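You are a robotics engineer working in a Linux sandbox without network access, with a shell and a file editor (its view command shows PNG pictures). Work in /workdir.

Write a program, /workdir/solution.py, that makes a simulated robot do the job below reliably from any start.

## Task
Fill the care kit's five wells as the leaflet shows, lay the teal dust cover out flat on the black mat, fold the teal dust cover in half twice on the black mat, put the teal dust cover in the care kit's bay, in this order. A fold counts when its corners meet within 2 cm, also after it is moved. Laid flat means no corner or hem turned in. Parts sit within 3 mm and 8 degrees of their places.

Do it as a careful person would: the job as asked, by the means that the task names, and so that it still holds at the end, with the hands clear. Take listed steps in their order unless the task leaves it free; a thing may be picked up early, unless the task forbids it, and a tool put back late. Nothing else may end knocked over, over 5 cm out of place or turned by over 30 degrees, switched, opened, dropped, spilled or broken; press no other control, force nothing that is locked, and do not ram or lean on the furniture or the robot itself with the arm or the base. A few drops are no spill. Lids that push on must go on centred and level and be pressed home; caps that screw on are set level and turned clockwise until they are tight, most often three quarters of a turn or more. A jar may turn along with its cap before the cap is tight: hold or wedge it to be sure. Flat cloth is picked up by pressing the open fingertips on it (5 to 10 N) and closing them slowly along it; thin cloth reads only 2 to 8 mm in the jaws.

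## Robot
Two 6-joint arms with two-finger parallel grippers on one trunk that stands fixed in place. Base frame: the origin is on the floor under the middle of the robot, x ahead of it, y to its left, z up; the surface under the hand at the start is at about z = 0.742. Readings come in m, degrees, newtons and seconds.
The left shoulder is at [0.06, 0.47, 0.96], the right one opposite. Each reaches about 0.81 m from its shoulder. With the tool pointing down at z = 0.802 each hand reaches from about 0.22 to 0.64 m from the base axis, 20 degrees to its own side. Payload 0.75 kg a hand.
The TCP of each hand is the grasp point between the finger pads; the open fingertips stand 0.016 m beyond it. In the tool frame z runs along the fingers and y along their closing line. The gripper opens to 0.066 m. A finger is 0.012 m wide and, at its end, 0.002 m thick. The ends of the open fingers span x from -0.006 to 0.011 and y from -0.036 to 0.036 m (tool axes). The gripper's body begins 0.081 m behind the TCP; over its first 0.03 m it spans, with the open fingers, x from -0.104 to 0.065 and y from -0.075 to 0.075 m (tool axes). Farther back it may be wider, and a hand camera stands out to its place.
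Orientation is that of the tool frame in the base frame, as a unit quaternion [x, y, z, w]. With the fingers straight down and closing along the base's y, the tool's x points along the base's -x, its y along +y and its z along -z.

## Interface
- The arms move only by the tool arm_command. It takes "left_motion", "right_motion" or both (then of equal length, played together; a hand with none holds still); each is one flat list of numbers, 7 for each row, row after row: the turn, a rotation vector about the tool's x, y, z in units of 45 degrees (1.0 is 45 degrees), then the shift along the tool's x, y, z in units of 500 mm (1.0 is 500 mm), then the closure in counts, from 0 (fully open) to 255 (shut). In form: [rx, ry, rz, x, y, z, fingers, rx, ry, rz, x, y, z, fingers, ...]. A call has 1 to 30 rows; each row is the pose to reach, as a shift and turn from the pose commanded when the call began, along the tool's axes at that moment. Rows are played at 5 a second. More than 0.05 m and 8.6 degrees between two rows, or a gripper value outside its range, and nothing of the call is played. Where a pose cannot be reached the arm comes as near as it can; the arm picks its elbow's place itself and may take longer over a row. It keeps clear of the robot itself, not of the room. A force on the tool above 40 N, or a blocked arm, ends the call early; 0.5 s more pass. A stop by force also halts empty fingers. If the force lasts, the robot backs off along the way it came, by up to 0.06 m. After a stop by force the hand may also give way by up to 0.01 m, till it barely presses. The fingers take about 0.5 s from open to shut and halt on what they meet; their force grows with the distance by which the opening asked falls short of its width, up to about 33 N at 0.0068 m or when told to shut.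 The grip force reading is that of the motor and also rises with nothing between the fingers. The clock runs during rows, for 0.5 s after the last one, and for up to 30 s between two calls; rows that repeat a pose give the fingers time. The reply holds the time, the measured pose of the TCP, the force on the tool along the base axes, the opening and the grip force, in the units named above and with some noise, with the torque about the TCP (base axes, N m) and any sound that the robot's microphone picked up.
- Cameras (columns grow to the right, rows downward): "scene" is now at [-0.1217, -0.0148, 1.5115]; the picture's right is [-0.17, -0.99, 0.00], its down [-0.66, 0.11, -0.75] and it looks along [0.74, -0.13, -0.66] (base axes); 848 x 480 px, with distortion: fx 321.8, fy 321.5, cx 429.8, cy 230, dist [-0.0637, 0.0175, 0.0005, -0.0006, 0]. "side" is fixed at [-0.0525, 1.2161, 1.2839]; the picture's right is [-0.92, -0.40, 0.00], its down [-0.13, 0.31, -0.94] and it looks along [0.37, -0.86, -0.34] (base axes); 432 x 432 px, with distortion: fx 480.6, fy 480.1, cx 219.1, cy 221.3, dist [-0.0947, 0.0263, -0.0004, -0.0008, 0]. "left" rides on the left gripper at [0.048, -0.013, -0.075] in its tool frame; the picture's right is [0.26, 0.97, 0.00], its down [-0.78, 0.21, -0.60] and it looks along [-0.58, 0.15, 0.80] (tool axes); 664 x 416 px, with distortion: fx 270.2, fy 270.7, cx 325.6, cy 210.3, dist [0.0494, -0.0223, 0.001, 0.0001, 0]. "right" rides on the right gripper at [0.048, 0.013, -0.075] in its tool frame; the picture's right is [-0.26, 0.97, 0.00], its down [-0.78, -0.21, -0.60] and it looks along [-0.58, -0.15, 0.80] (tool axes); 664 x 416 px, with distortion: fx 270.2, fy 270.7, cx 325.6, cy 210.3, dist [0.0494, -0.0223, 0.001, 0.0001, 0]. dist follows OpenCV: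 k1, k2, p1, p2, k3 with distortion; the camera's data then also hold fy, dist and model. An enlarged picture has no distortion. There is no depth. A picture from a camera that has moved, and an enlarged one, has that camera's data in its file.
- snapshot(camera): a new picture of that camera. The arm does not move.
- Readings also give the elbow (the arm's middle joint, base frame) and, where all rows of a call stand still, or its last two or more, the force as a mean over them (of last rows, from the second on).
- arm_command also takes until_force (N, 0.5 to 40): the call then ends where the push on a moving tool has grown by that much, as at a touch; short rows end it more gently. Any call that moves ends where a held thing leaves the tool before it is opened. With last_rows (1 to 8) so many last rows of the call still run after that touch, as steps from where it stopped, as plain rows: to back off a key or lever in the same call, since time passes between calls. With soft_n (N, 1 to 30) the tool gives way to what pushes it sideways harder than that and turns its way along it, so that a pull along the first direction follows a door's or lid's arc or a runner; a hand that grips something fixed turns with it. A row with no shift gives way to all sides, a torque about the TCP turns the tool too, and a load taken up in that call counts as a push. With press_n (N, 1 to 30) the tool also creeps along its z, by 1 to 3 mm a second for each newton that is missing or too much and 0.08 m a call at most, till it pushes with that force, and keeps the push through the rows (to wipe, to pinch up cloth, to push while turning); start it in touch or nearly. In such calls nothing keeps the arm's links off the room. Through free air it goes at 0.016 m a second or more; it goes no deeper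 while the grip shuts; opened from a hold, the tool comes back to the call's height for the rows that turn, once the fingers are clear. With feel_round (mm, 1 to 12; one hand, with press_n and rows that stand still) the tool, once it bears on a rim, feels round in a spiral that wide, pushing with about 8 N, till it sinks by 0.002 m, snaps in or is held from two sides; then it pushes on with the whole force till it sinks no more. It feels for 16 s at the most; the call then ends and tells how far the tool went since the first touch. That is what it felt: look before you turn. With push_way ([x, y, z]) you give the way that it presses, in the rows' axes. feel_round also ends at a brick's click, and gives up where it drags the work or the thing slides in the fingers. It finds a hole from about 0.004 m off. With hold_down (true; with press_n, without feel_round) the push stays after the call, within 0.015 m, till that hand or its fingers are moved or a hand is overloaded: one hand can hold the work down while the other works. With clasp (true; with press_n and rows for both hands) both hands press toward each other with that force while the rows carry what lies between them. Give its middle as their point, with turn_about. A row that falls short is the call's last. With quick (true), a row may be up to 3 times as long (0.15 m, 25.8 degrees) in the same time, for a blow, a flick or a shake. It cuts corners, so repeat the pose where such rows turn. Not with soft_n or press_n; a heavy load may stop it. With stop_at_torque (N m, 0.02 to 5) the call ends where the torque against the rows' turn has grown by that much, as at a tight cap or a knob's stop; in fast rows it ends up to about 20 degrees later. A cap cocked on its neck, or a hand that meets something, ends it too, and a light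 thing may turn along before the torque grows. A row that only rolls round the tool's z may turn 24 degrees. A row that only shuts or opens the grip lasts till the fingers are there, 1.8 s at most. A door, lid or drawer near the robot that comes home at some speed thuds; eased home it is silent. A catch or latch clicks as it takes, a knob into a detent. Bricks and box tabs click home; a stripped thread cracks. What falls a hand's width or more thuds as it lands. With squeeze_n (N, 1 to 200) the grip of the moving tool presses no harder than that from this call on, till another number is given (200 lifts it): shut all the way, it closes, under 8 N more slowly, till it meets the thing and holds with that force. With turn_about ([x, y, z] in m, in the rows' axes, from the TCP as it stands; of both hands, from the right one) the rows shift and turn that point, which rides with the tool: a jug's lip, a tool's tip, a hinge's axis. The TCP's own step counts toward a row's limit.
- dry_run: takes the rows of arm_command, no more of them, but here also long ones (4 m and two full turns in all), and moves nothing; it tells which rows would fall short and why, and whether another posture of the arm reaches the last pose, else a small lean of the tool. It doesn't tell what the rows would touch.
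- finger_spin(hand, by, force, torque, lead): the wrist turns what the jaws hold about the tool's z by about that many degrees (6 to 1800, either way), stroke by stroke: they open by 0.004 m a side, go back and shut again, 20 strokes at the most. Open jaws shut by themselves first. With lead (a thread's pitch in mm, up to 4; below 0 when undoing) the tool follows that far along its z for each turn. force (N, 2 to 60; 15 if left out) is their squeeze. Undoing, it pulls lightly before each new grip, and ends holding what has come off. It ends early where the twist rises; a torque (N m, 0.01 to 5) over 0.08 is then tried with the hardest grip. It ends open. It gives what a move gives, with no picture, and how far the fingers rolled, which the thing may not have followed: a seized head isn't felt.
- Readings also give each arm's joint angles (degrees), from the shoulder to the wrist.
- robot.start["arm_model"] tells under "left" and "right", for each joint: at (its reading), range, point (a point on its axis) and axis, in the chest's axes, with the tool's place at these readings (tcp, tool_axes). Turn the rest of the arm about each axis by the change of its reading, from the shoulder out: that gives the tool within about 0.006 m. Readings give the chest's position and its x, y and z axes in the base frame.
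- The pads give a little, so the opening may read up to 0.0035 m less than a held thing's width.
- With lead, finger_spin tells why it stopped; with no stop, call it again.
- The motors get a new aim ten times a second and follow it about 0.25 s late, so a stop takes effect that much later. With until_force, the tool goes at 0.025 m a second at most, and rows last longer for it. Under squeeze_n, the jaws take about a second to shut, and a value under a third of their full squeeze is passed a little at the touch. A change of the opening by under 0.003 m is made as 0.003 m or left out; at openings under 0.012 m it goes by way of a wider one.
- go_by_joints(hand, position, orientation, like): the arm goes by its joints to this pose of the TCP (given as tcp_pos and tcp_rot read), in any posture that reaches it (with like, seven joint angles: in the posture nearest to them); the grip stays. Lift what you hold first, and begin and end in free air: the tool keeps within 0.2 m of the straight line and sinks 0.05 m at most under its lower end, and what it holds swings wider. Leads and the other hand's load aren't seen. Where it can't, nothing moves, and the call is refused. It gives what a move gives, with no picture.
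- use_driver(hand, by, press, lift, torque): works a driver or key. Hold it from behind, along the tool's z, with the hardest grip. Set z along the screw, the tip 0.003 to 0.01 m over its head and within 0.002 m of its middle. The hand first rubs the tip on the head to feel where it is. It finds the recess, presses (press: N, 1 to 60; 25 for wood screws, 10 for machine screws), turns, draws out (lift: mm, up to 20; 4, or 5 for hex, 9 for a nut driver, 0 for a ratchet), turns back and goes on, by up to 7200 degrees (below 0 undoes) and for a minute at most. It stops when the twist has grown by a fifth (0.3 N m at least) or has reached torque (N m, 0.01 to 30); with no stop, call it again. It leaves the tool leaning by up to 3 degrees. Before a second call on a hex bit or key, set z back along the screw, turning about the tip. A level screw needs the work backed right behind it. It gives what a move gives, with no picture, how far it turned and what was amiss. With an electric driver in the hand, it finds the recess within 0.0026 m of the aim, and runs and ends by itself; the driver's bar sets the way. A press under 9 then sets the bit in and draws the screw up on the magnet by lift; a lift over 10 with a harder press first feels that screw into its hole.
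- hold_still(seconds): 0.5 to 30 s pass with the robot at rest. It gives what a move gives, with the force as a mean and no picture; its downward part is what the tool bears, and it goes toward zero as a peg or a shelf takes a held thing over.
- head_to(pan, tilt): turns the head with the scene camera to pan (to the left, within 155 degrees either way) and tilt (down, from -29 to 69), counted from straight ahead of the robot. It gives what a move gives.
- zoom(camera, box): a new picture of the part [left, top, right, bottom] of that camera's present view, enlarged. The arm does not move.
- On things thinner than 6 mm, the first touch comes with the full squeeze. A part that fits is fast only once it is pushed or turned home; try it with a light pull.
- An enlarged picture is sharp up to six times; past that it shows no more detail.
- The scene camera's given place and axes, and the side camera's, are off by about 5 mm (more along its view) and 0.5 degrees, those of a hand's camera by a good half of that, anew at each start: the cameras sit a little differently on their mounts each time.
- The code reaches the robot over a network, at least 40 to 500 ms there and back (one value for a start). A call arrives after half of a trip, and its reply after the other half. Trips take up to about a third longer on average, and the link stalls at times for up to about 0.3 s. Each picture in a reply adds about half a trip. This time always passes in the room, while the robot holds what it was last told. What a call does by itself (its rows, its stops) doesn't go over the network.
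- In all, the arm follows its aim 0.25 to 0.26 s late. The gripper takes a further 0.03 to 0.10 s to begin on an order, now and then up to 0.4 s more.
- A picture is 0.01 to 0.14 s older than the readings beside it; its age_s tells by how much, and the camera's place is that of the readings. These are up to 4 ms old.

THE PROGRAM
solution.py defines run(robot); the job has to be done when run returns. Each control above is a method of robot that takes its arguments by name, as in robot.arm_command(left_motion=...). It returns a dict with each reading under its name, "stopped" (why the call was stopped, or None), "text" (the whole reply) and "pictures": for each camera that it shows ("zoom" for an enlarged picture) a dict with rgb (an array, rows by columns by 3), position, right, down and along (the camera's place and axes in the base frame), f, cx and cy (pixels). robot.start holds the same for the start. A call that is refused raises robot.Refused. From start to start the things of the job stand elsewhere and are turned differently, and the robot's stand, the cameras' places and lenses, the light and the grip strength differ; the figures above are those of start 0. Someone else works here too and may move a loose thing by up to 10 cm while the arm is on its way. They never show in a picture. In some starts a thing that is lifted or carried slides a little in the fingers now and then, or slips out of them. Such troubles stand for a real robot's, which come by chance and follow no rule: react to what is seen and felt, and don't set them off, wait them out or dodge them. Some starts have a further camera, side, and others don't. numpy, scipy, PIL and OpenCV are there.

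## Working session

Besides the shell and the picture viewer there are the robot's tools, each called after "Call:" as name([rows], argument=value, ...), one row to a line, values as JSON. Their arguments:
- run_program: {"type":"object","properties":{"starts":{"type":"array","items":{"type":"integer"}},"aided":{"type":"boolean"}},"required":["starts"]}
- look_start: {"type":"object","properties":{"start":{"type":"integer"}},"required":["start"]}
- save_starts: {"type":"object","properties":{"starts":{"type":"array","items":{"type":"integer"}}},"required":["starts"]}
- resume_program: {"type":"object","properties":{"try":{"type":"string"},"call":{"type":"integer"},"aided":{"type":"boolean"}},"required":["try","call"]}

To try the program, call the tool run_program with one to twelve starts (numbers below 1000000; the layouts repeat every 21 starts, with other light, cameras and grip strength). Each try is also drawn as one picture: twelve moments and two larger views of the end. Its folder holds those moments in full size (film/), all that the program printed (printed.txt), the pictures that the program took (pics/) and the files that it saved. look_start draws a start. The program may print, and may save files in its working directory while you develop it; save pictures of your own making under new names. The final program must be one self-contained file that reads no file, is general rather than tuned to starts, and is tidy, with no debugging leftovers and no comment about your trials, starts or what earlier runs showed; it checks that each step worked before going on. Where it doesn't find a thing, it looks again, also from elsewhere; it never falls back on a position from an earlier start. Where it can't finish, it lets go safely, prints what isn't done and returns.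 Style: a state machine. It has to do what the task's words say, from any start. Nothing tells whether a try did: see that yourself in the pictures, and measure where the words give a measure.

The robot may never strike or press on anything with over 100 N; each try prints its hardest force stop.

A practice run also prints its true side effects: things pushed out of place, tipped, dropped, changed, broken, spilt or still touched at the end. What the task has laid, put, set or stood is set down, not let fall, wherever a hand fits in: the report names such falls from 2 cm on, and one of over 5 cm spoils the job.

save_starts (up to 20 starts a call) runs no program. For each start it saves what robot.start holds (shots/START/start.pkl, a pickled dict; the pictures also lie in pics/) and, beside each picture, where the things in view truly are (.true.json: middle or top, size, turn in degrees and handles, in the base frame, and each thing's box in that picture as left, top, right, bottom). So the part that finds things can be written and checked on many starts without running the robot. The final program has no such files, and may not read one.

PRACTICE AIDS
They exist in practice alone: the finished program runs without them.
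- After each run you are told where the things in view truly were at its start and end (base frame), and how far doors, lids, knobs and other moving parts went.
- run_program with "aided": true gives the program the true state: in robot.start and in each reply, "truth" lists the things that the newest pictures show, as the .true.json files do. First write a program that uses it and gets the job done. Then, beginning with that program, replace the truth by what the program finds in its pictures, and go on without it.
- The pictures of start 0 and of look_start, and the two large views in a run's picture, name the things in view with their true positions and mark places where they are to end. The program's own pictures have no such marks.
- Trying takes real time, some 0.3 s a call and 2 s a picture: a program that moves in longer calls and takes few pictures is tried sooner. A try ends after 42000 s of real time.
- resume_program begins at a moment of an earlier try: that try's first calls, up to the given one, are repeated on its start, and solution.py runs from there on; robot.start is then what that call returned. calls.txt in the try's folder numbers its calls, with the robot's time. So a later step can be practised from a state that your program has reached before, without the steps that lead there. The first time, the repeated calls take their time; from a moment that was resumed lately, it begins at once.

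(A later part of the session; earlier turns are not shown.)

```bash
cd /workdir/dev && cat p8a_items.py
```

```text
# ---------------------------------------------------------------- the job

SHORTFALLS = np.array([0.005, 0.025, 0.005, 0.012])  # allowed in the flat cloth's left, far, right and near hem
STRIP_TURN = 12.0  # the strip lies so far off the y axis that both hands reach its middle
CREASE_AT, PACKET_FROM = np.array([0.48, 0.1]), np.array([0.275, -0.025])  # where the folds are laid, within both hands' reach
INSET, CREASE_INSET, HEM_INSET = 0.026, 0.015, 0.0045  # of the pinches, from the cloth's edge
STAGGER, BARING = -0.0035, 0.0068  # the first fold is off the middle, so that a band of the lower hem lies bare
DRAW_INSET, DRAW_APART, DRAW_OPENING = 0.055, 0.11, 0.03
HEM_TILT, HEM_PRESS, HEM_LEAD, HEM_OPENING = 34, 8.0, 0.0026, 0.046
SPINE_OPENING, SPINE_PRESS, FOUR_LAYERS = 0.046, 5.0, 0.0024
BEFORE_TABLE = 0.2
# Laying down cloth that hangs: the share of the way, and the hands' height as a share of its length.
DRAPE = (0.0, 0.72), (0.2, 0.68), (0.4, 0.54), (0.62, 0.33), (0.8, 0.14), (0.92, 0.065), (1.0, 0.045)
# Trailing the packet into the bay: places to the left of the bay's middle, and the hand's heights there.
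INTO_BAY = (-0.1, -0.04, 0.17, 0.28), (0.046, 0.07, 0.075, 0.03)
SPINE_IN_BAY, OVERSHOOT, TRAIL, BAY_LEAN = np.array([-0.01, -0.096]), 0.007, 0.18, 20
# By the hand that had the closed side: how far toward that side the packet is trailed from, and by how much the jaws
# lag behind the bend. With the closed side inside the bend, these keep the top layer from creeping.
OFF_MIDDLE, TURN_LAG = {"left": 0.0, "right": 0.03}, {"left": 0, "right": 15}
PACKET_Z, BAY_Z, BAY_HALF = MAT_Z + 0.004, FLOOR_Z + 0.004, np.array([0.149, 0.114])
CORNERS_MEET, UNSEEN = 0.02, 0.0035  # the latter: a margin for what a picture does not show
MOST_FOLDINGS, MOST_SPREADINGS, MOST_ITEM_TRIES = 9, 70, 12


class Job:
    """What is known of the table, and one method for each state of the job; each returns the next state."""

    def __init__(self, robot):
        self.rig = Rig(robot)
        self.mat = self.kit = None
        self.blocks, self.leaflet, self.heap_block = [], [], []
        self.places, self.packed, self.tries, self.barred = {}, set(), collections.Counter(), []
        self.number = self.move = self.load = None
        self.cloth = self.holder = self.direction = self.span = None
        self.missed = []
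        self.lays = self.ironed = self.spreadings = self.foldings = 0
        self.far = self.tail = self.spine = None
        self.flat = self.folded = self.stowed = False

    def rest_pose(self, name):
        arm = self.rig[name]
        bearing = SIDE[name] * 30
        return at(arm.shoulder[:2] + 0.28 * way(bearing), 1.06), attitude(bearing)

    def survey(self):
        """Finds the mat, and from it how the head camera truly sits."""
        rig = self.rig
        for name in HANDS:
            rig.jump(name, rig[name].posture(*self.rest_pose(name)))
        for pan, tilt in ((0, 48), (-15, 44), (15, 44), (0, 56)):
            rig.turn_head(pan, tilt)
            mat = find_mat(rig.look("scene"))
            if mat is None:
                continue
            camera = rig.enlarge(at(mat.outline(0.04), MAT_Z))
            fitted = fit_head(camera, mat)
            if fitted is not None:
                true, self.mat = fitted
                rig.head_turn, rig.head_shift = camera.axes.T @ true.axes, (true.pos - camera.pos) @ camera.axes
                rig.head = rig.head.placed(true.axes, true.pos)
                return "calibrate"
        raise Trouble("the black mat is not in sight")

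    def calibrate(self):
        """Fits each arm's model to its hand camera's pictures of the mat."""
        rig = self.rig
        for name in HANDS:
            arm, cameras = rig[name], []
            for attempt in range(3):
                for q, _ in lookouts(arm, self.mat, 10 if attempt == 0 else 6, attempt):
                    rig.jump(name, q)
                    cameras.append(rig.look(name))
                misfit = fit_arm(arm, self.mat, cameras)
                if misfit < 0.5:
                    break
            else:
                raise Trouble(f"the {name} arm could not be calibrated")
            hook("note", name, "calibrated", misfit)
            rig.jump(name, arm.posture(*self.rest_pose(name)))
        return "next_item"

    def resting(self, names):
        """The rest poses of those of these hands that are elsewhere."""
        return {name: self.rest_pose(name) for name in names if length(self.rig[name].pose[0] - self.rest_pose(name)[0]) > 0.04}

    def park(self, names=HANDS):
        if self.resting(names):
            travel(self.rig, self.resting(names), self.blocks)

    # ------------------------------------------------------------ filling the wells

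    def on_table(self, point):
        x, y = self.mat.local(point)
        return -0.24 < x < 0.42 and abs(y) < 0.7 and all(block.aside(np.asarray(point)) > 0 for block in self.leaflet)

    def base_at(self, point):
        """The height of what would bear a thing here; None off the table."""
        if not self.on_table(point):
            return None
        if self.kit.block.aside(point) < 0:
            return FLOOR_Z if (point[:2] - self.kit.centre) @ self.kit.axes[0] > 0.035 else WELL_Z + 0.002
        return MAT_Z if (abs(self.mat.local(point)) < MAT_HALF).all() else TABLE_Z

    def around(self, number):
        """All that stands on the table, but for this item and the case."""
        return self.leaflet + self.heap_block + [block_of(ITEMS[k], place) for k, place in self.places.items() if k != number]

    def screens(self, kit):
        return [hull_points(ITEMS[k], kit.seat(k), WELL_Z - FLOOR_Z + 0.004) for k in self.packed]

    def see_half(self, side):
        corners = self.mat.place([[x, side * y] for x in (-0.24, 0.27) for y in (-0.1, 0.66)])
        return self.rig.enlarge(np.vstack([at(corners, TABLE_Z), at(corners, TABLE_Z + 0.08)]))

    def see_kit(self):
        """Finds the case; returns the picture that shows it."""
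        for side in (-1, 1, -1):
            camera = self.see_half(side)
            for guess in filter(None, (find_kit(camera, self.on_table), self.kit)):
                kit, shares = fit_kit(camera, guess, self.screens(guess))
                if shares.sum() > 1.2:
                    self.kit = kit
                    hook("kit", self, camera, shares)
                    return camera
        raise Trouble("the care kit is not in sight")

    def seated(self, camera, number):
        item, seat = ITEMS[number], self.kit.seat(number)
        sighting = sight_near(camera, item, seat, 0.0)
        if sighting is None:
            return False
        place, share = fit_place(item, [sighting], seat, np.diag([0.0007, 0.0007, 0.01]))
        hook("seated", self, number, place.foot - seat.foot, share)
        shift = place.foot - seat.foot
        return share > (0.2 if number in self.packed else 0.3) and length(shift[:2]) < 0.005 and -0.014 < shift[2] < 0.007

    def see_table(self):
        """Finds the leaflet, the case, the containers and the heap of the dust cover."""
        self.leaflet = self.leaflet or find_leaflet(self.rig.head, self.mat)
        cameras = [self.see_kit()]
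        self.packed = {k for k in range(len(ITEMS)) if self.seated(cameras[0], k)}
        self.places = {k: self.kit.seat(k) for k in self.packed}
        if len(self.packed) < len(ITEMS):
            cameras.append(self.see_half(1))
            hook("left", self, cameras[1])
            self.see_items(cameras)
            heaps = [find_cloth(camera) for camera in cameras]
            self.heap_block = [Heap(heap) for heap in heaps if heap is not None]
        else:
            self.heap_block = []
        self.blocks = self.around(None) + [self.kit.block]

    def see_items(self, cameras):
        for k in set(range(len(ITEMS))) - set(self.places):
            fits = [fit for fit in (find_item(camera, ITEMS[k], self.base_at) for camera in cameras) if fit]
            if fits:
                self.places[k] = max(fits, key=lambda fit: fit[0])[1]
                hook("found", self, k, fits)

    def next_item(self):
        """Checks all five wells, and turns to the first container that is not in its own."""
        self.park()
        self.see_table()
        waiting = [k for k in range(len(ITEMS)) if k not in self.packed and self.tries[k] < MOST_ITEM_TRIES]
        if not waiting:
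            self.heap_block = []
            self.blocks = self.around(None) + [self.kit.block]
            return "report" if self.stowed else "inspect"
        self.number = min(waiting, key=lambda k: self.tries[k] // 3)
        self.tries[self.number] += 1
        return "plan_item" if self.number in self.places else "search"

    def search(self):
        """Looks for a container with the hand cameras, from above."""
        rig, (x, y) = self.rig, self.mat.centre
        for name, spot in (("left", (x - 0.1, y + 0.45)), ("left", (x + 0.05, y + 0.3)), ("left", (x, max(y, 0.0))),
                           ("right", (x, min(y, 0.0))), ("right", (x - 0.05, y - 0.4))):
            goal = leaned(rig[name], at(spot, 0.98), attitude(rig[name].bearing(spot), -10))
            travel(rig, {name: goal, **self.resting([OTHER[name]])}, self.blocks, FULL_OPENING)
            self.see_items([rig.look(name)])
            if self.number in self.places:
                return "plan_item"
        self.tries[self.number] += 3
        raise Trouble(f"the {ITEMS[self.number].name} is not in sight")

    def free_spots(self, item, blocks, cost):
        """Level places with room round them, the cheapest first."""
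        spots = Grid(self.mat.centre - [0.17, 0.25], self.mat.centre + [0.14, 0.58], 0.02).xy.reshape(-1, 2)
        room = np.min([block.aside(spots) for block in blocks], 0) - item.radius
        edge = abs((abs(self.mat.local(spots)) - MAT_HALF).max(1)) - item.radius
        costs = np.where((room > 0.025) & (edge > 0.006), cost(spots) + 40 * np.maximum(0.07 - room, 0), np.inf)
        return [at(spots[k], self.base_at(spots[k])) for k in np.argsort(costs)[:24] if costs[k] < np.inf]

    def moves(self):
        """Ways to get the container into its well or nearer to that, the most direct first."""
        item, place, seat = ITEMS[self.number], self.places[self.number], self.kit.seat(self.number)
        arms, others = list(self.rig.arms.values()), self.around(self.number)
        blocks = others + [self.kit.block] * bool(self.kit.block.aside(middle_of(item, place)) > 0)

        def stretch(spots):
            return sum(40 * np.maximum(length(spots - arm.shoulder[:2]) - 0.55, 0) for arm in arms) + 8 * abs(spots[:, 0] - 0.38)

        if stands(place):
            yield plan_move(arms, item, place, seat, others, True)
        for spot in self.free_spots(item, others + [self.kit.block], stretch):
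            move = length(spot - place.foot) > 0.03 and plan_move(arms, item, place, Place(spot, UP), blocks)
            if move and plan_move(arms, item, move.goal, seat, others, True):
                yield move
        near = self.free_spots(item, others + [self.kit.block],
                               lambda spots: 10 * length(spots - [0.38, np.clip(place.foot[1], -0.35, 0.45)]))[::3]
        for spot in near:
            yield plan_move(arms, item, place, Place(spot, UP), blocks)
        for spot, arm in itertools.product(near, arms):
            move = plan_move([arm], item, place, lying(item, spot, arm.bearing(spot) + 180, spot[2]), blocks)
            if move and plan_move(arms, item, move.goal, Place(spot, UP), others + [self.kit.block]):
                yield move

    def plan_item(self):
        moves = (move for move in self.moves() if move and (move.packs or not any(
            move.name == barred.name and length(move.goal.foot - barred.goal.foot) < 0.08 for barred in self.barred)))
        self.move = next(moves, None)
        if self.move is None:
            self.tries[self.number] += 3
            raise Trouble(f"no hand can take the {ITEMS[self.number].name} where it is")
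        hook("plan", self)
        return "grasp"

    def grasp(self):
        """Looks at the container again from just above, and takes it."""
        rig, move, item, place = self.rig, self.move, ITEMS[self.number], self.places[self.number]
        name, arm, opening = move.name, rig[move.name], clear_opening(item)
        upright_on_base = place.axis[2] > 0.999 and self.kit.block.aside(place.foot) > 0
        sightings = [] if upright_on_base else [sight_near(rig.enlarge(hull_points(item, place), 12), item, place, 0.01)]
        above = block_of(item, place).top + (0.015 if upright_on_base else 0.06)
        hover = lifted(arm, grip_pose(place, move.take, move.height, move.depth), above)
        self.blocks = self.around(None) + [self.kit.block]
        travel(rig, {name: hover, **self.resting([OTHER[name]])}, self.blocks, opening, 0.87)
        camera = rig.look(name)
        sightings.append(sight_near(camera, item, place, 0.01 if upright_on_base else 0.05))
        if None in sightings:
            raise Trouble(f"the {item.name} is no longer where it was")
        if upright_on_base:
            seen, share = fit_place(item, sightings, place, 0.01 * np.eye(3)[:2])
        else:
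            seen, share = fit_place(item, sightings, place, 0.02 * np.eye(3), 15 * np.eye(3))
        hook("grasp", self, camera, place, seen, share)
        if share < 0.3:
            raise Trouble(f"the {item.name} does not stand as it did")
        self.places[self.number] = seen
        if length(middle_of(item, seen) - middle_of(item, place)) > 0.01 or seen.axis @ place.axis < 0.985:
            self.tries[self.number] += 1
            return "plan_item" if self.tries[self.number] < MOST_ITEM_TRIES else "next_item"
        pose = grip_pose(seen, swing_onto(place.axis, seen.axis) @ move.take, move.height, move.depth)
        if not rig.move({name: [pose]}, 0.08):
            raise Trouble(f"the hand was stopped at the {item.name}")
        rig.settle({name: pose}, 0.0012, 2)
        for _ in range(2):
            if rig.jaws([name], 0.0, squeeze_n=SQUEEZE):
                break
        if not grips(arm, item):
            self.release(opening)
            raise Slip(f"the fingers missed the {item.name}")
        camera = rig.look(name)
        sighting = sight_near(camera, item, seen, 0.005)
        if upright_on_base and sighting is not None:
            seen = fit_place(item, [sighting], seen, 0.0004 * np.eye(3)[:2])[0]
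        self.load = Load(arm, item, seen, camera)
        hook("held", self, camera)
        return "deliver"

    def bring(self, place, axes):
        """Carries the load to this place in the air."""
        load, name = self.load, self.move.name
        goal = load.pose_for(place, axes)
        goal = leaned(load.arm, goal[0] + goal[1] @ TIP, goal[1], 0.587)
        postures = route(self.rig, {name: goal}, self.around(self.number) + [self.kit.block],
                         load.arm.tip[2] + np.arange(0.025, 0.2, 0.02), load.points)
        carry_along(self.rig, postures)
        if not load.held():
            raise Slip(f"the {load.item.name} has slipped")
        self.rig.arrive(postures)

    def deliver(self):
        """Carries the container to just above its goal, and looks how it sits in the hand."""
        move, load = self.move, self.load
        goal = self.kit.seat(self.number, WELL_Z + 0.032) if move.packs else Place(move.goal.foot + 0.02 * UP, move.goal.axis)
        self.bring(goal, move.put)
        camera = self.rig.look(move.name)
        hook("over", self, camera)
        load.review(camera)
        if not move.packs:
            return "set_down"
        grown = load.item._replace(radius=load.item.radius + 0.0015)
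        kit, shares = fit_kit(camera, self.kit, self.screens(self.kit) + [hull_points(grown, load.place, -0.002)])
        hook("wells", self, kit, shares)
        if shares[self.number] > 0.4 or shares.sum() > 0.8:
            self.kit = kit
            return "insert"
        self.tries[self.number] += 1
        self.bring(Place(self.places[self.number].foot + 0.02 * UP, UP), move.take)
        self.move = move._replace(goal=self.places[self.number], put=move.take, packs=False)
        return "set_down"

    def lower(self, place, rows):
        """Takes the load on to a place just below; returns by how much it stays above it."""
        rig, name = self.rig, self.move.name
        rig.send({name: rig.creep(name, self.load.pose_for(place, self.move.put), rows)})
        hook("lowered", self, place)
        if not self.load.held():
            raise Slip(f"the {self.load.item.name} has slipped")
        return self.load.place.foot[2] - place.foot[2]

    def release(self, opening):
        name, self.load = self.move.name, None
        self.rig.move({name: [self.rig[name].pose]}, opening=opening, squeeze_n=200)

    def set_down(self):
        goal = self.move.goal
        self.lower(Place(goal.foot + 0.006 * UP, goal.axis), 2)
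        for depth in (0.002, 0.005):
            if self.lower(Place(goal.foot - depth * UP, goal.axis), 2) > 0.0015:
                break
        seen = self.load.place
        self.places[self.number] = Place(at(seen.foot, goal.foot[2]), goal.axis)
        self.release(clear_opening(ITEMS[self.number]))
        return "plan_item" if stands(goal) and self.tries[self.number] == 1 else "next_item"

    def feel_for_well(self):
        """Lets the foot of the load circle on the rim till it sinks; True if it has."""
        rig, load, name = self.rig, self.load, self.move.name
        rig.move({name: [load.arm.pose]})
        rig.send({name: [np.r_[load.arm.aim, load.arm.grip]] * 3}, press_n=9, feel_round=4, push_way=(-load.axis).tolist())
        load.arm.aim, load.arm.adrift = load.arm.q - load.arm.play(load.arm.q)[0], True
        hook("felt", self)
        return not load.review(rig.look(name)) and load.place.foot[2] < WELL_Z - 0.003

    def insert(self):
        """Lowers the container into its well, feeling for it if it meets the rim, and presses it home."""
        rig, number, load, name = self.rig, self.number, self.load, self.move.name
        for height, rows in ((0.015, 3), (0.007, 2)):
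            self.lower(self.kit.seat(number, WELL_Z + height), rows)
        rig.settle({name: load.pose_for(self.kit.seat(number, WELL_Z + 0.005), self.move.put)}, 0.0008, 2)
        blocked = any(self.lower(self.kit.seat(number, WELL_Z - depth), 2) > 0.0027 for depth in (0.0, 0.0035, 0.008))
        if not blocked or self.feel_for_well():
            for depth in (0.002, 0.005):
                if self.lower(Place(at(load.place.foot, FLOOR_Z - depth), UP), 3) > 0.002:
                    break
            camera = rig.look(name)
            hook("home", self, camera)
            if not load.review(camera) and load.place.foot[2] < FLOOR_Z + 0.012:
                self.places[number] = self.kit.seat(number)
                self.packed.add(number)
                self.release(clear_opening(load.item, True))
                self.blocks = self.around(None) + [self.kit.block]
                return "next_item"
        self.tries[number] += 1
        if self.tries[number] >= MOST_ITEM_TRIES:
            raise Trouble(f"the {load.item.name} does not go into its well")
        return "deliver"

    def recover_item(self):
        """Puts back what the hand still holds, and starts on the container afresh."""
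        if self.load is not None and self.load.held():
            place = self.places[self.number]
            self.barred.append(self.move)
            self.bring(Place(place.foot + 0.02 * UP, place.axis), self.move.take)
            self.move = self.move._replace(goal=place, put=self.move.take, packs=False)
            self.set_down()
        elif self.load is not None:
            self.release(clear_opening(self.load.item))
            self.rig.wait(2.0)
        return "next_item"
```

```bash
cd /workdir && cut -c1-260 runs/137_start40/out.txt | head -150; echo ------; cut -c1-300 runs/137_start29/out.txt | head -40
```

```text
Traceback (most recent call last):
  File "solution.py", line 2853, in hook
    try: hook1(*a)
         ~~~~~^^^^
  File "solution.py", line 2871, in hook1
    job=JOB; rig=job.rig
        ^^^
NameError: name 'JOB' is not defined. Did you mean: 'Job'?

Traceback (most recent call last):
  File "solution.py", line 2853, in hook
    try: hook1(*a)
         ~~~~~^^^^
  File "solution.py", line 2871, in hook1
    job=JOB; rig=job.rig
        ^^^
NameError: name 'JOB' is not defined. Did you mean: 'Job'?

== STATE next_item 48 t 72 20:33:45
  kit [ 0.3318 -0.2837] 0.13 [0.97 1.   1.   1.   1.   1.   1.  ] true bay [0.515, -0.275, 0.744]
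== STATE plan_item 50 t 72 20:33:48
  PLAN 0 left Place(foot=array([0.3313, 0.0226, 0.742 ]), axis=array([0., 0., 1.])) lean 0 az 0 > -60
== STATE grasp 50 t 72 20:33:48
  hover shift [-0.2 -0.3  0. ] share 0.73 [0. 0. 1.] ([0.446, 0.438, 0.764], 0)
   held true-believed [-1.  7.  0.] tilt 0 believed 0.1
== STATE deliver 56 t 82 20:33:56
   [stopped] 57 stopped in row 10 (left hand): the held thing left the tool; the commanded pose is now the measured one
F SLIP deliver the load slipped out of the fingers
== STATE recover_item 57 t 86 20:33:59
== STATE next_item 59 t 90 20:34:02
  kit [ 0.3317 -0.2837] 0.12 [0.97 1.   1.   1.   1.   1.   1.  ] true bay [0.515, -0.275, 0.744]
== STATE plan_item 64 t 96 20:34:08
  PLAN 0 left Place(foot=array([0.3313, 0.0226, 0.742 ]), axis=array([0., 0., 1.])) lean 0 az -15 > -60
== STATE grasp 64 t 96 20:34:08
  hover shift [-0.2 -0.2  0. ] share 0.73 [0. 0. 1.] ([0.449, 0.423, 0.764], 0)
   held true-believed [-1.  7. -0.] tilt 0 believed 0.0
== STATE deliver 70 t 106 20:34:16
  review match 0.77 slide 0.0 swing 0
== STATE set_down 72 t 114 20:34:24
  lowered 0.748 err [-1.6  2.3 -4. ] tilt [ 0.4 -0.6] F [-12.2  16.1   3.2] w 0.048
  lowered 0.740 err [-0.1  0.2  2.7] tilt [0. 0.] F [ 1.4 -3.1  9.5] w 0.0478
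== STATE next_item 75 t 119 20:34:28
  kit [ 0.3317 -0.2837] 0.12 [0.97 1.   1.   1.   1.   1.   1.  ] true bay [0.515, -0.275, 0.744]
  found 0 [np.float64(1.38), np.float64(1.37)] Place(foot=array([0.3324, 0.0226, 0.742 ]), axis=array([0., 0., 1.])) ([0.33, 0.029, 0.766], 0)
== STATE plan_item 78 t 125 20:34:34
  PLAN 0 right packs lean 10 az 60 > 45
== STATE grasp 78 t 125 20:34:34
F TROUBLE grasp the grease tub is no longer where it was
== STATE recover_item 82 t 135 20:34:39
== STATE next_item 82 t 135 20:34:40
  kit [ 0.3317 -0.2837] 0.12 [0.97 1.   1.   1.   1.   1.   1.  ] true bay [0.515, -0.275, 0.744]
  found 0 [np.float64(1.5)] Place(foot=array([ 0.344 , -0.0436,  0.742 ]), axis=array([0., 0., 1.])) ([0.341, -0.036, 0.766], 0)
== STATE plan_item 85 t 142 20:34:45
  PLAN 1 left Place(foot=array([0.3113, 0.0426, 0.742 ]), axis=array([0., 0., 1.])) lean 0 az 0 > -60
== STATE grasp 85 t 142 20:34:45
  hover shift [-1.8 -1.2  0. ] share 1.00 [0. 0. 1.] ([0.554, 0.47, 0.789], 0)
   held true-believed [-2.  7. -0.] tilt 0 believed 0.0
== STATE deliver 90 t 152 20:34:52
  review match 0.70 slide -1.5 swing 0
== STATE set_down 92 t 160 20:35:00
  lowered 0.748 err [ 0.3  0.6 -0.7] tilt [-0.1 -0.2] F [ 2.9 -3.2  3.9] w 0.0308
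  lowered 0.740 err [-0.3  0.3  1.6] tilt [ 0.  -0.2] F [-1.   0.8  8.5] w 0.0308
== STATE plan_item 95 t 166 20:35:05
  PLAN 1 right packs lean 10 az 60 > 45
== STATE grasp 95 t 166 20:35:05
  hover shift [-0.3 -0.1  0. ] share 0.97 [0. 0. 1.] ([0.309, 0.05, 0.791], 0)
   held true-believed [-2.  8.  0.] tilt 0 believed 0.1
== STATE deliver 100 t 176 20:35:13
  review match 0.82 slide -1.5 swing 0
  wells [0.2 0.1 0. ] 0.06 [0.43 0.43 0.93 0.27 0.  ]
== STATE insert 102 t 182 20:35:20
  lowered 0.779 err [ 0.2 -0.3  0.9] tilt [0.1 0.1] F [3.1 2.1 6.7] w 0.0306
  lowered 0.771 err [ 0.5  0.8 -0.4] tilt [-0.2 -0.1] F [1.2 2.5 6.5] w 0.0306
  lowered 0.764 err [ 0.1 -0.7  0.5] tilt [0. 0.] F [1.  2.6 5.6] w 0.0306
  lowered 0.761 err [ 0.3 -0.3 -0.6] tilt [0.1 0.1] F [ 1.7 -1.1  6.4] w 0.0306
  lowered 0.756 err [0.9 0.7 0.3] tilt [-0.1 -0.2] F [2.7 0.7 6.3] w 0.0306
  lowered 0.742 err [-0.4 -0.2  0.5] tilt [-0.3  0. ] F [ 1.6 -1.   7.4] w 0.0306
  lowered 0.739 err [0.5 0.2 3.4] tilt [-0.3 -0. ] F [-11.3  -9.7  16.2] w 0.0306
   home true-believed [-2.  8.  2.] tilt 0 believed 0.3
  review match 0.59 slide 1.5 swing 0
== STATE next_item 112 t 198 20:35:37
  kit [ 0.3321 -0.2833] 0.11 [0.97 0.47 1.   1.   1.   0.8  1.  ] true bay [0.515, -0.275, 0.744]
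  found 0 [np.float64(1.5)] Place(foot=array([ 0.344 , -0.0438,  0.742 ]), axis=array([0., 0., 1.])) ([0.341, -0.036, 0.766], 0)
== STATE plan_item 115 t 203 20:35:42
  PLAN 2 left Place(foot=array([0.3113, 0.0426, 0.742 ]), axis=array([0., 0., 1.])) lean 0 az 0 > -60
== STATE grasp 115 t 203 20:35:43
  hover shift [-0.6 -0.3  0. ] share 0.60 [0. 0. 1.] ([0.388, 0.504, 0.784], 0)
   held true-believed [-1.  7.  0.] tilt 0 believed 0.1
== STATE deliver 120 t 211 20:35:49
  review match 0.53 slide 1.0 swing 0
== STATE set_down 123 t 220 20:35:59
  lowered 0.748 err [ 0.  -0.1 -1.6] tilt [ 0.1 -0. ] F [ 3.  -3.   4.7] w 0.0198
  lowered 0.740 err [ 0.8 -2.   3.8] tilt [-0.3  0.5] F [ 4.5 -6.9 12.7] w 0.0198
== STATE plan_item 126 t 226 20:36:04
  PLAN 2 right packs lean 10 az 60 > 75
== STATE grasp 126 t 226 20:36:04
  hover shift [-1.1  0.3  0. ] share 1.00 [0. 0. 1.] ([0.31, 0.048, 0.786], 0)
   held true-believed [-2.  8.  1.] tilt 1 believed 0.2
== STATE deliver 133 t 238 20:36:13
  review match 0.37 slide -2.5 swing 0
  wells [-0.4  0.4  0. ] 0.56 [0.   0.27 0.53 0.3  0.  ]
== STATE insert 135 t 246 20:36:22
  lowered 0.779 err [-0.5 -0.4 -1.4] tilt [0.1 0.1] F [1.1 2.  5.5] w 0.0198
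  lowered 0.771 err [-1.3 -0.1 -0.7] tilt [0.1 0.1] F [ 1.9 -0.1  5.6] w 0.0198
  lowered 0.764 err [ 0.5  0.2 -0. ] tilt [-0.  0.] F [4.1 0.7 6.5] w 0.0198
  lowered 0.761 err [1.2 0.1 0.5] tilt [-0.2 -0. ] F [4.3 0.7 6.7] w 0.0198
  lowered 0.756 err [ 0.9 -0.  -0.1] tilt [-0.3 -0.1] F [ 5.7 -0.5  6.4] w 0.0198
  lowered 0.742 err [0.6 1.4 1.5] tilt [-0.1 -0.4] F [ 0.1  0.3 14.1] w 0.0198
  lowered 0.739 err [1.5 0.8 4.7] tilt [-0.4 -0.5] F [-14.2 -10.1  20.5] w 0.02
   home true-believed [-3.  7.  0.] tilt 2 believed 0.6
  review match 0.47 slide -2.5 swing 0
== STATE next_item 145 t 262 20:36:42
  kit [ 0.3319 -0.2831] 0.06 [0.97 0.43 0.5  1.   1.   0.63 1.  ] true bay [0.515, -0.275, 0.744]
  found 0 [np.float64(1.5)] Place(foot=array([ 0.344 , -0.0437,  0.742 ]), axis=array([0., 0., 1.])) ([0.341, -0.036, 0.766], 0)
== STATE plan_item 148 t 266 20:36:47
  PLAN 3 left Place(foot=array([0.3113, 0.0426, 0.742 ]), axis=array([0., 0., 1.])) lean 0 az 0 > -60
== STATE grasp 148 t 266 20:36:48
  hover shift [ 0.7 -0.9  0. ] share 0.70 [0. 0. 1.] ([0.296, 0.484, 0.789], 0)
   held true-believed [-2.  7.  0.] tilt 0 believed 0.1
== STATE deliver 153 t 275 20:36:54
  review match 0.69 slide -3.5 swing 0
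== STATE set_down 156 t 284 20:37:04
  lowered 0.748 err [ 0.   2.6 -2.8] tilt [ 0.2 -0.3] F [-7.9 13.6  2.3] w 0.0258
  lowered 0.740 err [ 0.6 -1.4  1. ] tilt [-0.2  0. ] F [-3.5  8.1  3. ] w 0.0258
  lowered 0.737 err [ 0.9 -1.7  3.9] tilt [-0.1  0.2] F [  6.6 -13.   12.2] w 0.0258
== STATE plan_item 160 t 291 20:37:09
  PLAN 3 right packs lean 10 az 60 > 60
== STATE grasp 160 t 291 20:37:10
  hover shift [-1.   0.1  0. ] share 0.80 [0. 0. 1.] ([0.31, 0.049, 0.791], 0)
   held true-believed [-2.  8.  0.] tilt 1 believed 0.1
== STATE deliver 165 t 302 20:37:17
  review match 0.24 slide 15.5 swing -13
  wells [-0.4  0.6  0. ] 0.93 [0.   0.   0.37 0.5  0.53]
== STATE insert 167 t 309 20:37:26
  lowered 0.779 err [ 6.   3.6 10.9] tilt [-1.6 -1. ] F [-6.9 -3.1 31.2] w 0.021
   [stopped] 169 stopped in row 2 (right hand): the force on the tool passed its limit at 41 N (the readings are from after the stop); the commanded pose is now the measured one
  lowered 0.771 err [10.2  8.  19.5] tilt [-2.6 -2. ] F [-0.1  0.9  2.5] w 0.0212
   [stopped] 170 stopped in row 1 (right hand): the force on the tool passed its limit at 40 N (the readings are from after the stop); the commanded pose is now the measured one
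   [stopped] 171 stopped in row 2 (right hand): the force on the tool passed its limit at 54 N (the readings are from after the stop); the commanded pose is now the measured one
  lowered 0.764 err [15.3 12.4 27.2] tilt [-3.9 -2.6] F [0.9 2.4 2. ] w 0.0212
  FELT true-believed [  2.  13. -23.] tilt 18 believed 6.0
  review match 0.43 slide -22.6 swing -11
== STATE deliver 174 t 335 20:38:01
  review match 0.50 slide -2.0 swing 0
  wells [-0.2 -0.3  0. ] -0.0 [0. 0. 0. 0. 1.]
== STATE insert 176 t 341 20:38:09
  lowered 0.779 err [-6.7 -2.5 -9.2] tilt [1.8 0.9] F [2.4 2.4 6. ] w 0.021
  lowered 0.771 err [-3.6 -2.5 -5.2] tilt [0.7 0.7] F [ 8.4  4.4 -1.3] w 0.021
  lowered 0.764 err [-3.3 -0.9 -7.8] tilt [0.9 0.4] F [ 5.5 -0.1  6.4] w 0.021
  lowered 0.761 err [-3.5 -1.  -4.4] tilt [0.8 0.6] F [5.4 1.1 0.8] w 0.021
------
   [stopped] 2 stopped (right hand): the force on the tool passed its limit at 41 N (the readings are from after the stop); the commanded pose is now the measured one
```

```bash
cd /workdir/dev && sed -n 150,340p p2_arm.py; cat p7_moves.py
```

```text
    return np.asarray(tip, float) - axes @ TIP, axes


def blend(start, goal, share):
    """The pose part of the way between two poses."""
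    return start[0] + (goal[0] - start[0]) * share, start[1] @ rot(rotvec(start[1].T @ goal[1]) * share)


def counts(opening):
    return float(np.clip(255 * (1 - opening / FULL_OPENING), 0, 255))


class Rig:
    """The robot's controls, in true coordinates and with the joints' sag and friction made up for."""

    def __init__(self, robot):
        self.robot = robot
        self.arms = {name: Arm(name, robot.start) for name in HANDS}
        self.stopped = None
        self.head_turn, self.head_shift = np.eye(3), np.zeros(3)
        self.head = None

    def __getitem__(self, name):
        return self.arms[name]

    def note(self, reply):
        for arm in self.arms.values():
            arm.read(reply)
        self.stopped = reply["stopped"] or ("out of reach" if "out of reach" in reply.get("text", "") else None)
        return reply

    def wait(self, seconds):
        self.note(self.robot.hold_still(seconds=seconds))

    def jump(self, name, q):
        """Goes to a posture by the joints, in free air; after it the arm's aim is known exactly."""
        arm = self[name]
        aim = q - arm.play(q)[0]
        pos, axes = arm.chain(aim)[:2]
        like = np.insert(np.degrees(aim), 2, 0.0)
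        self.note(self.robot.go_by_joints(hand=name, position=pos.tolist(), like=like.tolist(),
                                          orientation=Rotation.from_matrix(axes).as_quat().tolist()))
        arm.aim, arm.adrift = aim, False

    def arrive(self, postures):
        """Checks, in free air, that the hands have come to the ends of these tracks, and sets them right if not."""
        for name, track in postures.items():
            arm, limit = self[name], self[name].play(track[-1])[1] + 0.028
            if (abs(arm.q - track[-1]) > limit).any():
                hook("astray", self, name, track[-1])
                self.jump(name, track[-1])
                if (abs(arm.q - track[-1]) > 1.5 * limit).any():
                    raise Trouble(f"the {name} hand is held up on its way")

    def motion(self, name, rows):
        """Rows of joint aims and a grip, in the form that the robot takes."""
        origin, frame = self[name].chain(self[name].aim)[:2]
        poses = [self[name].chain(row)[:2] for row in rows]
        return np.ravel([np.r_[np.degrees(rotvec(frame.T @ axes)) / 45, (pos - origin) @ frame / 0.5, row[6]]
                         for (pos, axes), row in zip(poses, rows)]).tolist()

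    def send(self, tracks, **options):
        """Plays rows of joint aims and a grip, one list for each hand. False if the robot stopped early."""
        rows = {name: [np.r_[self[name].aim, self[name].grip]] for name in tracks}
        for k in range(len(next(iter(tracks.values())))):
            parts = 1
            for name, track in tracks.items():
                before, after = self[name].chain(rows[name][-1]), self[name].chain(track[k])
                turn = math.degrees(length(rotvec(before[1].T @ after[1])))
                parts = max(parts, math.ceil(length(after[0] - before[0]) / 0.048), math.ceil(turn / 8.3))
            for name, track in tracks.items():
                rows[name] += list(np.linspace(rows[name][-1], track[k], parts + 1)[1:])
        total = len(next(iter(rows.values()))) - 1
        size = math.ceil(total / math.ceil(total / 30))
        for first in range(1, total + 1, size):
            motions = {name + "_motion": self.motion(name, track[first:first + size]) for name, track in rows.items()}
            reply = self.note(self.robot.arm_command(**motions, **options))
            for name, track in rows.items():
                last = track[first:first + size][-1]
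                self[name].aim, self[name].grip = last[:6], last[6]
            if self.stopped:
                for arm in (self[name] for name in (HANDS if reply["stopped"] else rows)):
                    arm.aim, arm.adrift = arm.q - arm.play(arm.q)[0], True
                return False
        return True

    def trace(self, paths, speed, spin, begin=None):
        """Joint readings, row by row, that take each hand along its path of poses; the hands keep in step."""
        postures = {name: [begin[name] if begin else self[name].q] for name in paths}
        now = {name: self[name].true_chain(postures[name][0])[:2] for name in paths}
        legs = len(next(iter(paths.values())))
        spans = []
        for leg in range(legs):
            span = 1e-6
            for name, path in paths.items():
                start, goal = path[leg - 1] if leg else now[name], path[leg]
                span = max(span, length(goal[0] - start[0]) / speed,
                           math.degrees(length(rotvec(start[1].T @ goal[1]))) / spin)
            spans.append(span)
        times = np.r_[0, np.cumsum(spans)]
        for moment in np.linspace(0, times[-1], max(1, math.ceil(times[-1] / 0.2)) + 1)[1:]:
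            leg = min(int(np.searchsorted(times, moment)) - 1, legs - 1)
            for name, path in paths.items():
                pose = blend(path[leg - 1] if leg else now[name], path[leg], (moment - times[leg]) / spans[leg])
                q = self[name].solve(*pose, postures[name][-1])
                if q is None:
                    raise Trouble(f"the {name} hand cannot reach {np.round(pose[0], 3)}")
                postures[name].append(q)
        return postures

    def aims(self, name, postures, opening=None):
        """Rows that lead each joint by as much as it will trail."""
        arm, rows = self[name], []
        grips = np.linspace(arm.grip, arm.grip if opening is None else counts(opening), len(postures))[1:]
        for before, q, closure in zip(postures, postures[1:], grips):
            sag, trail = arm.play(q)
            rows.append(np.r_[q - sag + trail * np.clip((q - before) / 0.0008, -1, 1), closure])
        return rows

    def move(self, paths, speed=0.18, spin=36.0, opening=None, **options):
        """Takes hands along straight legs through the given true poses. False if the robot stopped early."""
        return self.follow(self.trace(paths, speed, spin), opening, **options)

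    def follow(self, postures, opening=None, **options):
        openings = opening if isinstance(opening, dict) else dict.fromkeys(postures, opening)
        return self.send({name: self.aims(name, track, openings[name]) for name, track in postures.items()}, **options)

    def creep(self, name, goal, rows=1):
        """Rows to a near goal that lead each joint by as much as it trails now, if it goes on the same way."""
        arm = self[name]
        q = arm.solve(*goal, arm.q)
        if q is None:
            raise Trouble(f"the {name} hand cannot reach {np.round(goal[0], 3)}")
        sag, trail = arm.play(arm.q)
        error = q - arm.q
        lead = (arm.aim + sag - arm.q) * np.sign(error)
        lead = np.where(lead > 0.5 * trail, np.minimum(lead, 2 * trail), 0.85 * trail) * np.sign(error)
        return [np.r_[np.where(abs(error) > 0.0006, step - arm.play(step)[0] + lead, arm.aim), arm.grip]
                for step in np.linspace(arm.q, q, rows + 1)[1:]]

    def settle(self, goals, within=0.0008, tries=4):
        """Works off what is left between the hands and their goals, in free air."""
        for _ in range(tries):
            tracks = {name: self.creep(name, (pos, axes)) for name, (pos, axes) in goals.items()
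                      if length(self[name].pose[0] - pos) > within or length(rotvec(self[name].pose[1].T @ axes)) > 0.012}
            if not tracks or not self.send(tracks):
                return

    def jaws(self, names, opening, rows=1, **options):
        """Changes the opening over so many rows while the arms hold their aims."""
        tracks = {name: [np.r_[self[name].aim, closure]
                         for closure in np.linspace(self[name].grip, counts(opening), rows + 1)[1:]] for name in names}
        return self.send(tracks, **options)

    def plumb(self, name, rise):
        """Moves a hand straight up or down by so much, as far as the arm reaches and till it meets something."""
        arm = self[name]
        rows = [np.r_[0, 0, 0, step * arm.read_axes[2] / 0.5, arm.grip] for step in np.linspace(0, rise, 21)[1:]]
        self.note(self.robot.arm_command(**{name + "_motion": np.ravel(rows).tolist()}, until_force=25))
        arm.aim, arm.adrift = arm.q - arm.play(arm.q)[0], True

    def turn_head(self, pan, tilt):
        self.note(self.robot.head_to(pan=pan, tilt=tilt))
        self.wait(0.5)

    def _true_camera(self, name, picture):
        camera = Camera(picture)
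        camera.name = name
        if name == "scene":
            return camera.placed(camera.axes @ self.head_turn, camera.pos + camera.axes @ self.head_shift)
        arm = self[name]
        camera.mount = arm.read_axes.T @ camera.axes, (camera.pos - arm.read_pos) @ arm.read_axes
        camera.q, camera.opening = arm.q, arm.opening
        camera.axes, camera.pos = arm.camera_pose(arm.q, camera.mount)
        return camera

    def look(self, name):
        camera = self._true_camera(name, self.robot.snapshot(camera=name)["pictures"][name])
        if name == "scene":
            self.head = camera
        return camera

    def enlarge(self, points, margin=6, view=None):
        """An enlargement that holds all these points, of a camera's present view or else of the head camera's."""
        view = view or self.head
        pixels = view.pixel(points)
        low = np.clip(pixels.min(0) - margin, 0, view.size - 21)
        high = np.clip(pixels.max(0) + margin, low + 20, view.size - 1)
        reply = self.robot.zoom(camera=view.name, box=[int(v) for v in (*low, *high)])
        return self._true_camera(view.name, reply["pictures"]["zoom"])


# ---------------------------------------------------------------- handling the containers

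SQUEEZE = 24.0

# the hand, how high on the item and how deep it grips, its axes there and at the goal, the goal, and whether that is a well
Move = collections.namedtuple("Move", "name height depth take put goal packs")


def swing_onto(start, end):
    """The shortest turn that takes one direction onto another."""
    normal = cross(start, end)
    return rot(unit(normal) * math.atan2(length(normal), start @ end))


def stands(place):
    return place.axis[2] > 0.8


def grip_pose(place, axes, height, depth):
    """The pose in which the fingers reach so deep past the item's axis, at this height on it."""
    return tip_pose(place.foot + height * place.axis + depth * axes[:, 2], axes)


def best_grip(arm, place, tilt, height, depth, opening, blocks):
    """The best axes for a hand that is tilted so far against the item's axis: (cost, axes) or None."""
    options, frame = [], swing_onto(UP, place.axis)
    for azimuth in heading(place.axis) + np.arange(0, 360, 15):
        axes = frame @ attitude(azimuth, tilt)
        pose = grip_pose(place, axes, height, depth)
        swing, stretch = wrap(azimuth_of(axes) - arm.bearing(pose[0])), arm.stretch(*pose)
        if axes[2, 2] < -0.55 and abs(axes[2, 1]) < 0.2 and abs(swing) < 140 and 0.24 < stretch < 0.583:
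            gap = hand_gap(pose, opening, blocks)
            if gap > 0.003:
                view = least_gap(blocks, np.linspace(place.foot, pose[0] + axes @ CAMERA_PLACE + 0.03 * UP, 12))
                cost = (8 * (1 + axes[2, 2]) + (swing / 90) ** 2 + 60 * max(stretch - 0.565, 0)
                        + 200 * max(0.016 - gap, 0) + 150 * np.clip(0.012 - view, 0, 0.02))
                options.append((cost, axes, pose))
    for cost, axes, pose in sorted(options, key=lambda option: option[0]):
        q = arm.posture(*pose)
        if q is not None and abs(q[5]) < 2.6 and q[4] > 0.3 and forearm_gap(arm, q, blocks) > 0.01:
            return cost, axes
    return None


def clear_opening(item, packs=False):
    return min(2 * item.radius + (0.009 if packs else 0.022), FULL_OPENING)


def plan_move(arms, item, place, goal, blocks, packs=False):
    """The best way for one of these arms to take the item from its place to the goal; or None."""
    if stands(place):
        tilts, height, depth = range(0, 30 if packs else 50, 10), item.grip, 0.007
    else:
        tilts = (-45, 45, -36, 36, -54, 54) if stands(goal) else (-90, 90, -70, 70, -55, 55)
        height, depth = item.height / 2, min(item.radius - 0.004, 0.01)
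    moves = []
    for arm, tilt in itertools.product(arms, tilts):
        take = best_grip(arm, place, tilt, height, depth, clear_opening(item), blocks)
        put = take and best_grip(arm, goal, tilt, height, depth, clear_opening(item, packs), blocks)
        if put:
            moves.append((take[0] + put[0], Move(arm.name, height, depth, take[1], put[1], goal, packs)))
    return min(moves, key=lambda move: move[0])[1] if moves else None


def grips(arm, item):
    return abs(arm.opening - 2 * item.radius + 0.001) < 0.006


class Load:
    """An item in a hand: its place in the tool's frame, and how its near side looks from the hand camera."""

    def __init__(self, arm, item, place, camera):
        self.arm, self.item = arm, item
        pos, axes = arm.pose
        self.foot, self.axis = (place.foot - pos) @ axes * [1, 0, 1], unit(place.axis @ axes * [1, 0, 1])
        self.facing = unit(cross(cross(self.axis, CAMERA_PLACE - self.foot), self.axis))
        self.marks = self.markings(camera, self.foot, self.axis, self.facing)

    @property
    def place(self):
        pos, axes = self.arm.pose
        return Place(pos + axes @ self.foot, axes @ self.axis)

    @property
    def points(self):
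        return hull_points(self.item, Place(self.foot, self.axis))

    def held(self):
        return grips(self.arm, self.item)

    def pose_for(self, place, axes):
        """The tool's pose, with axes near these, that brings the item to this place."""
        axes = swing_onto(axes @ self.axis, place.axis) @ axes
        return place.foot - axes @ self.foot, axes

    def markings(self, camera, feet, axis, facing):
        """The changes of shade along lines up the item's near side, for each of these places of its foot."""
        pos, axes = self.arm.pose
        angles = np.radians(np.linspace(-50, 50, 15))[:, None, None]
        lines = (self.item.radius * (np.cos(angles) * facing + np.sin(angles) * cross(axis, facing))
                 + np.outer(np.arange(0.003, self.item.rings[-1][0] + 0.004, 0.001), axis))
        shades = sample(np.log(camera.rgb.min(2) + 20.0), camera.pixel(pos + (feet[..., None, None, :] + lines) @ axes.T), 0.0)
        changes = np.tanh(8 * ndimage.gaussian_filter1d(shades, 1.0, order=1, mode="nearest"))
        return unit(changes.reshape(*feet.shape[:-1], -1))

    def review(self, camera):
        """Finds out from the hand's picture how the item has slid in the fingers; True if it has swung in them."""
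        options, slides, pivot = [], np.arange(-0.024, 0.0241, 0.0005), TIP - [0.0, 0.0, 0.007]
        for swing in (degrees for degrees in range(-45, 46) if not 0 < abs(degrees) < 5):
            turn = rot([0.0, math.radians(swing), 0.0])
            feet = pivot + (self.foot - pivot + np.outer(slides, self.axis)) @ turn.T
            match = self.markings(camera, feet, turn @ self.axis, turn @ self.facing) @ self.marks - 3 * abs(slides)
            options.append((match.max() - 0.12 * bool(swing), feet[match.argmax()], turn, swing))
        match, foot, turn, swing = max(options, key=lambda option: option[0])
        hook("review", self, match, foot, swing)
        if match > 0.4:
            self.foot, self.axis, self.facing = foot, turn @ self.axis, turn @ self.facing
        return match > 0.4 and swing != 0
```

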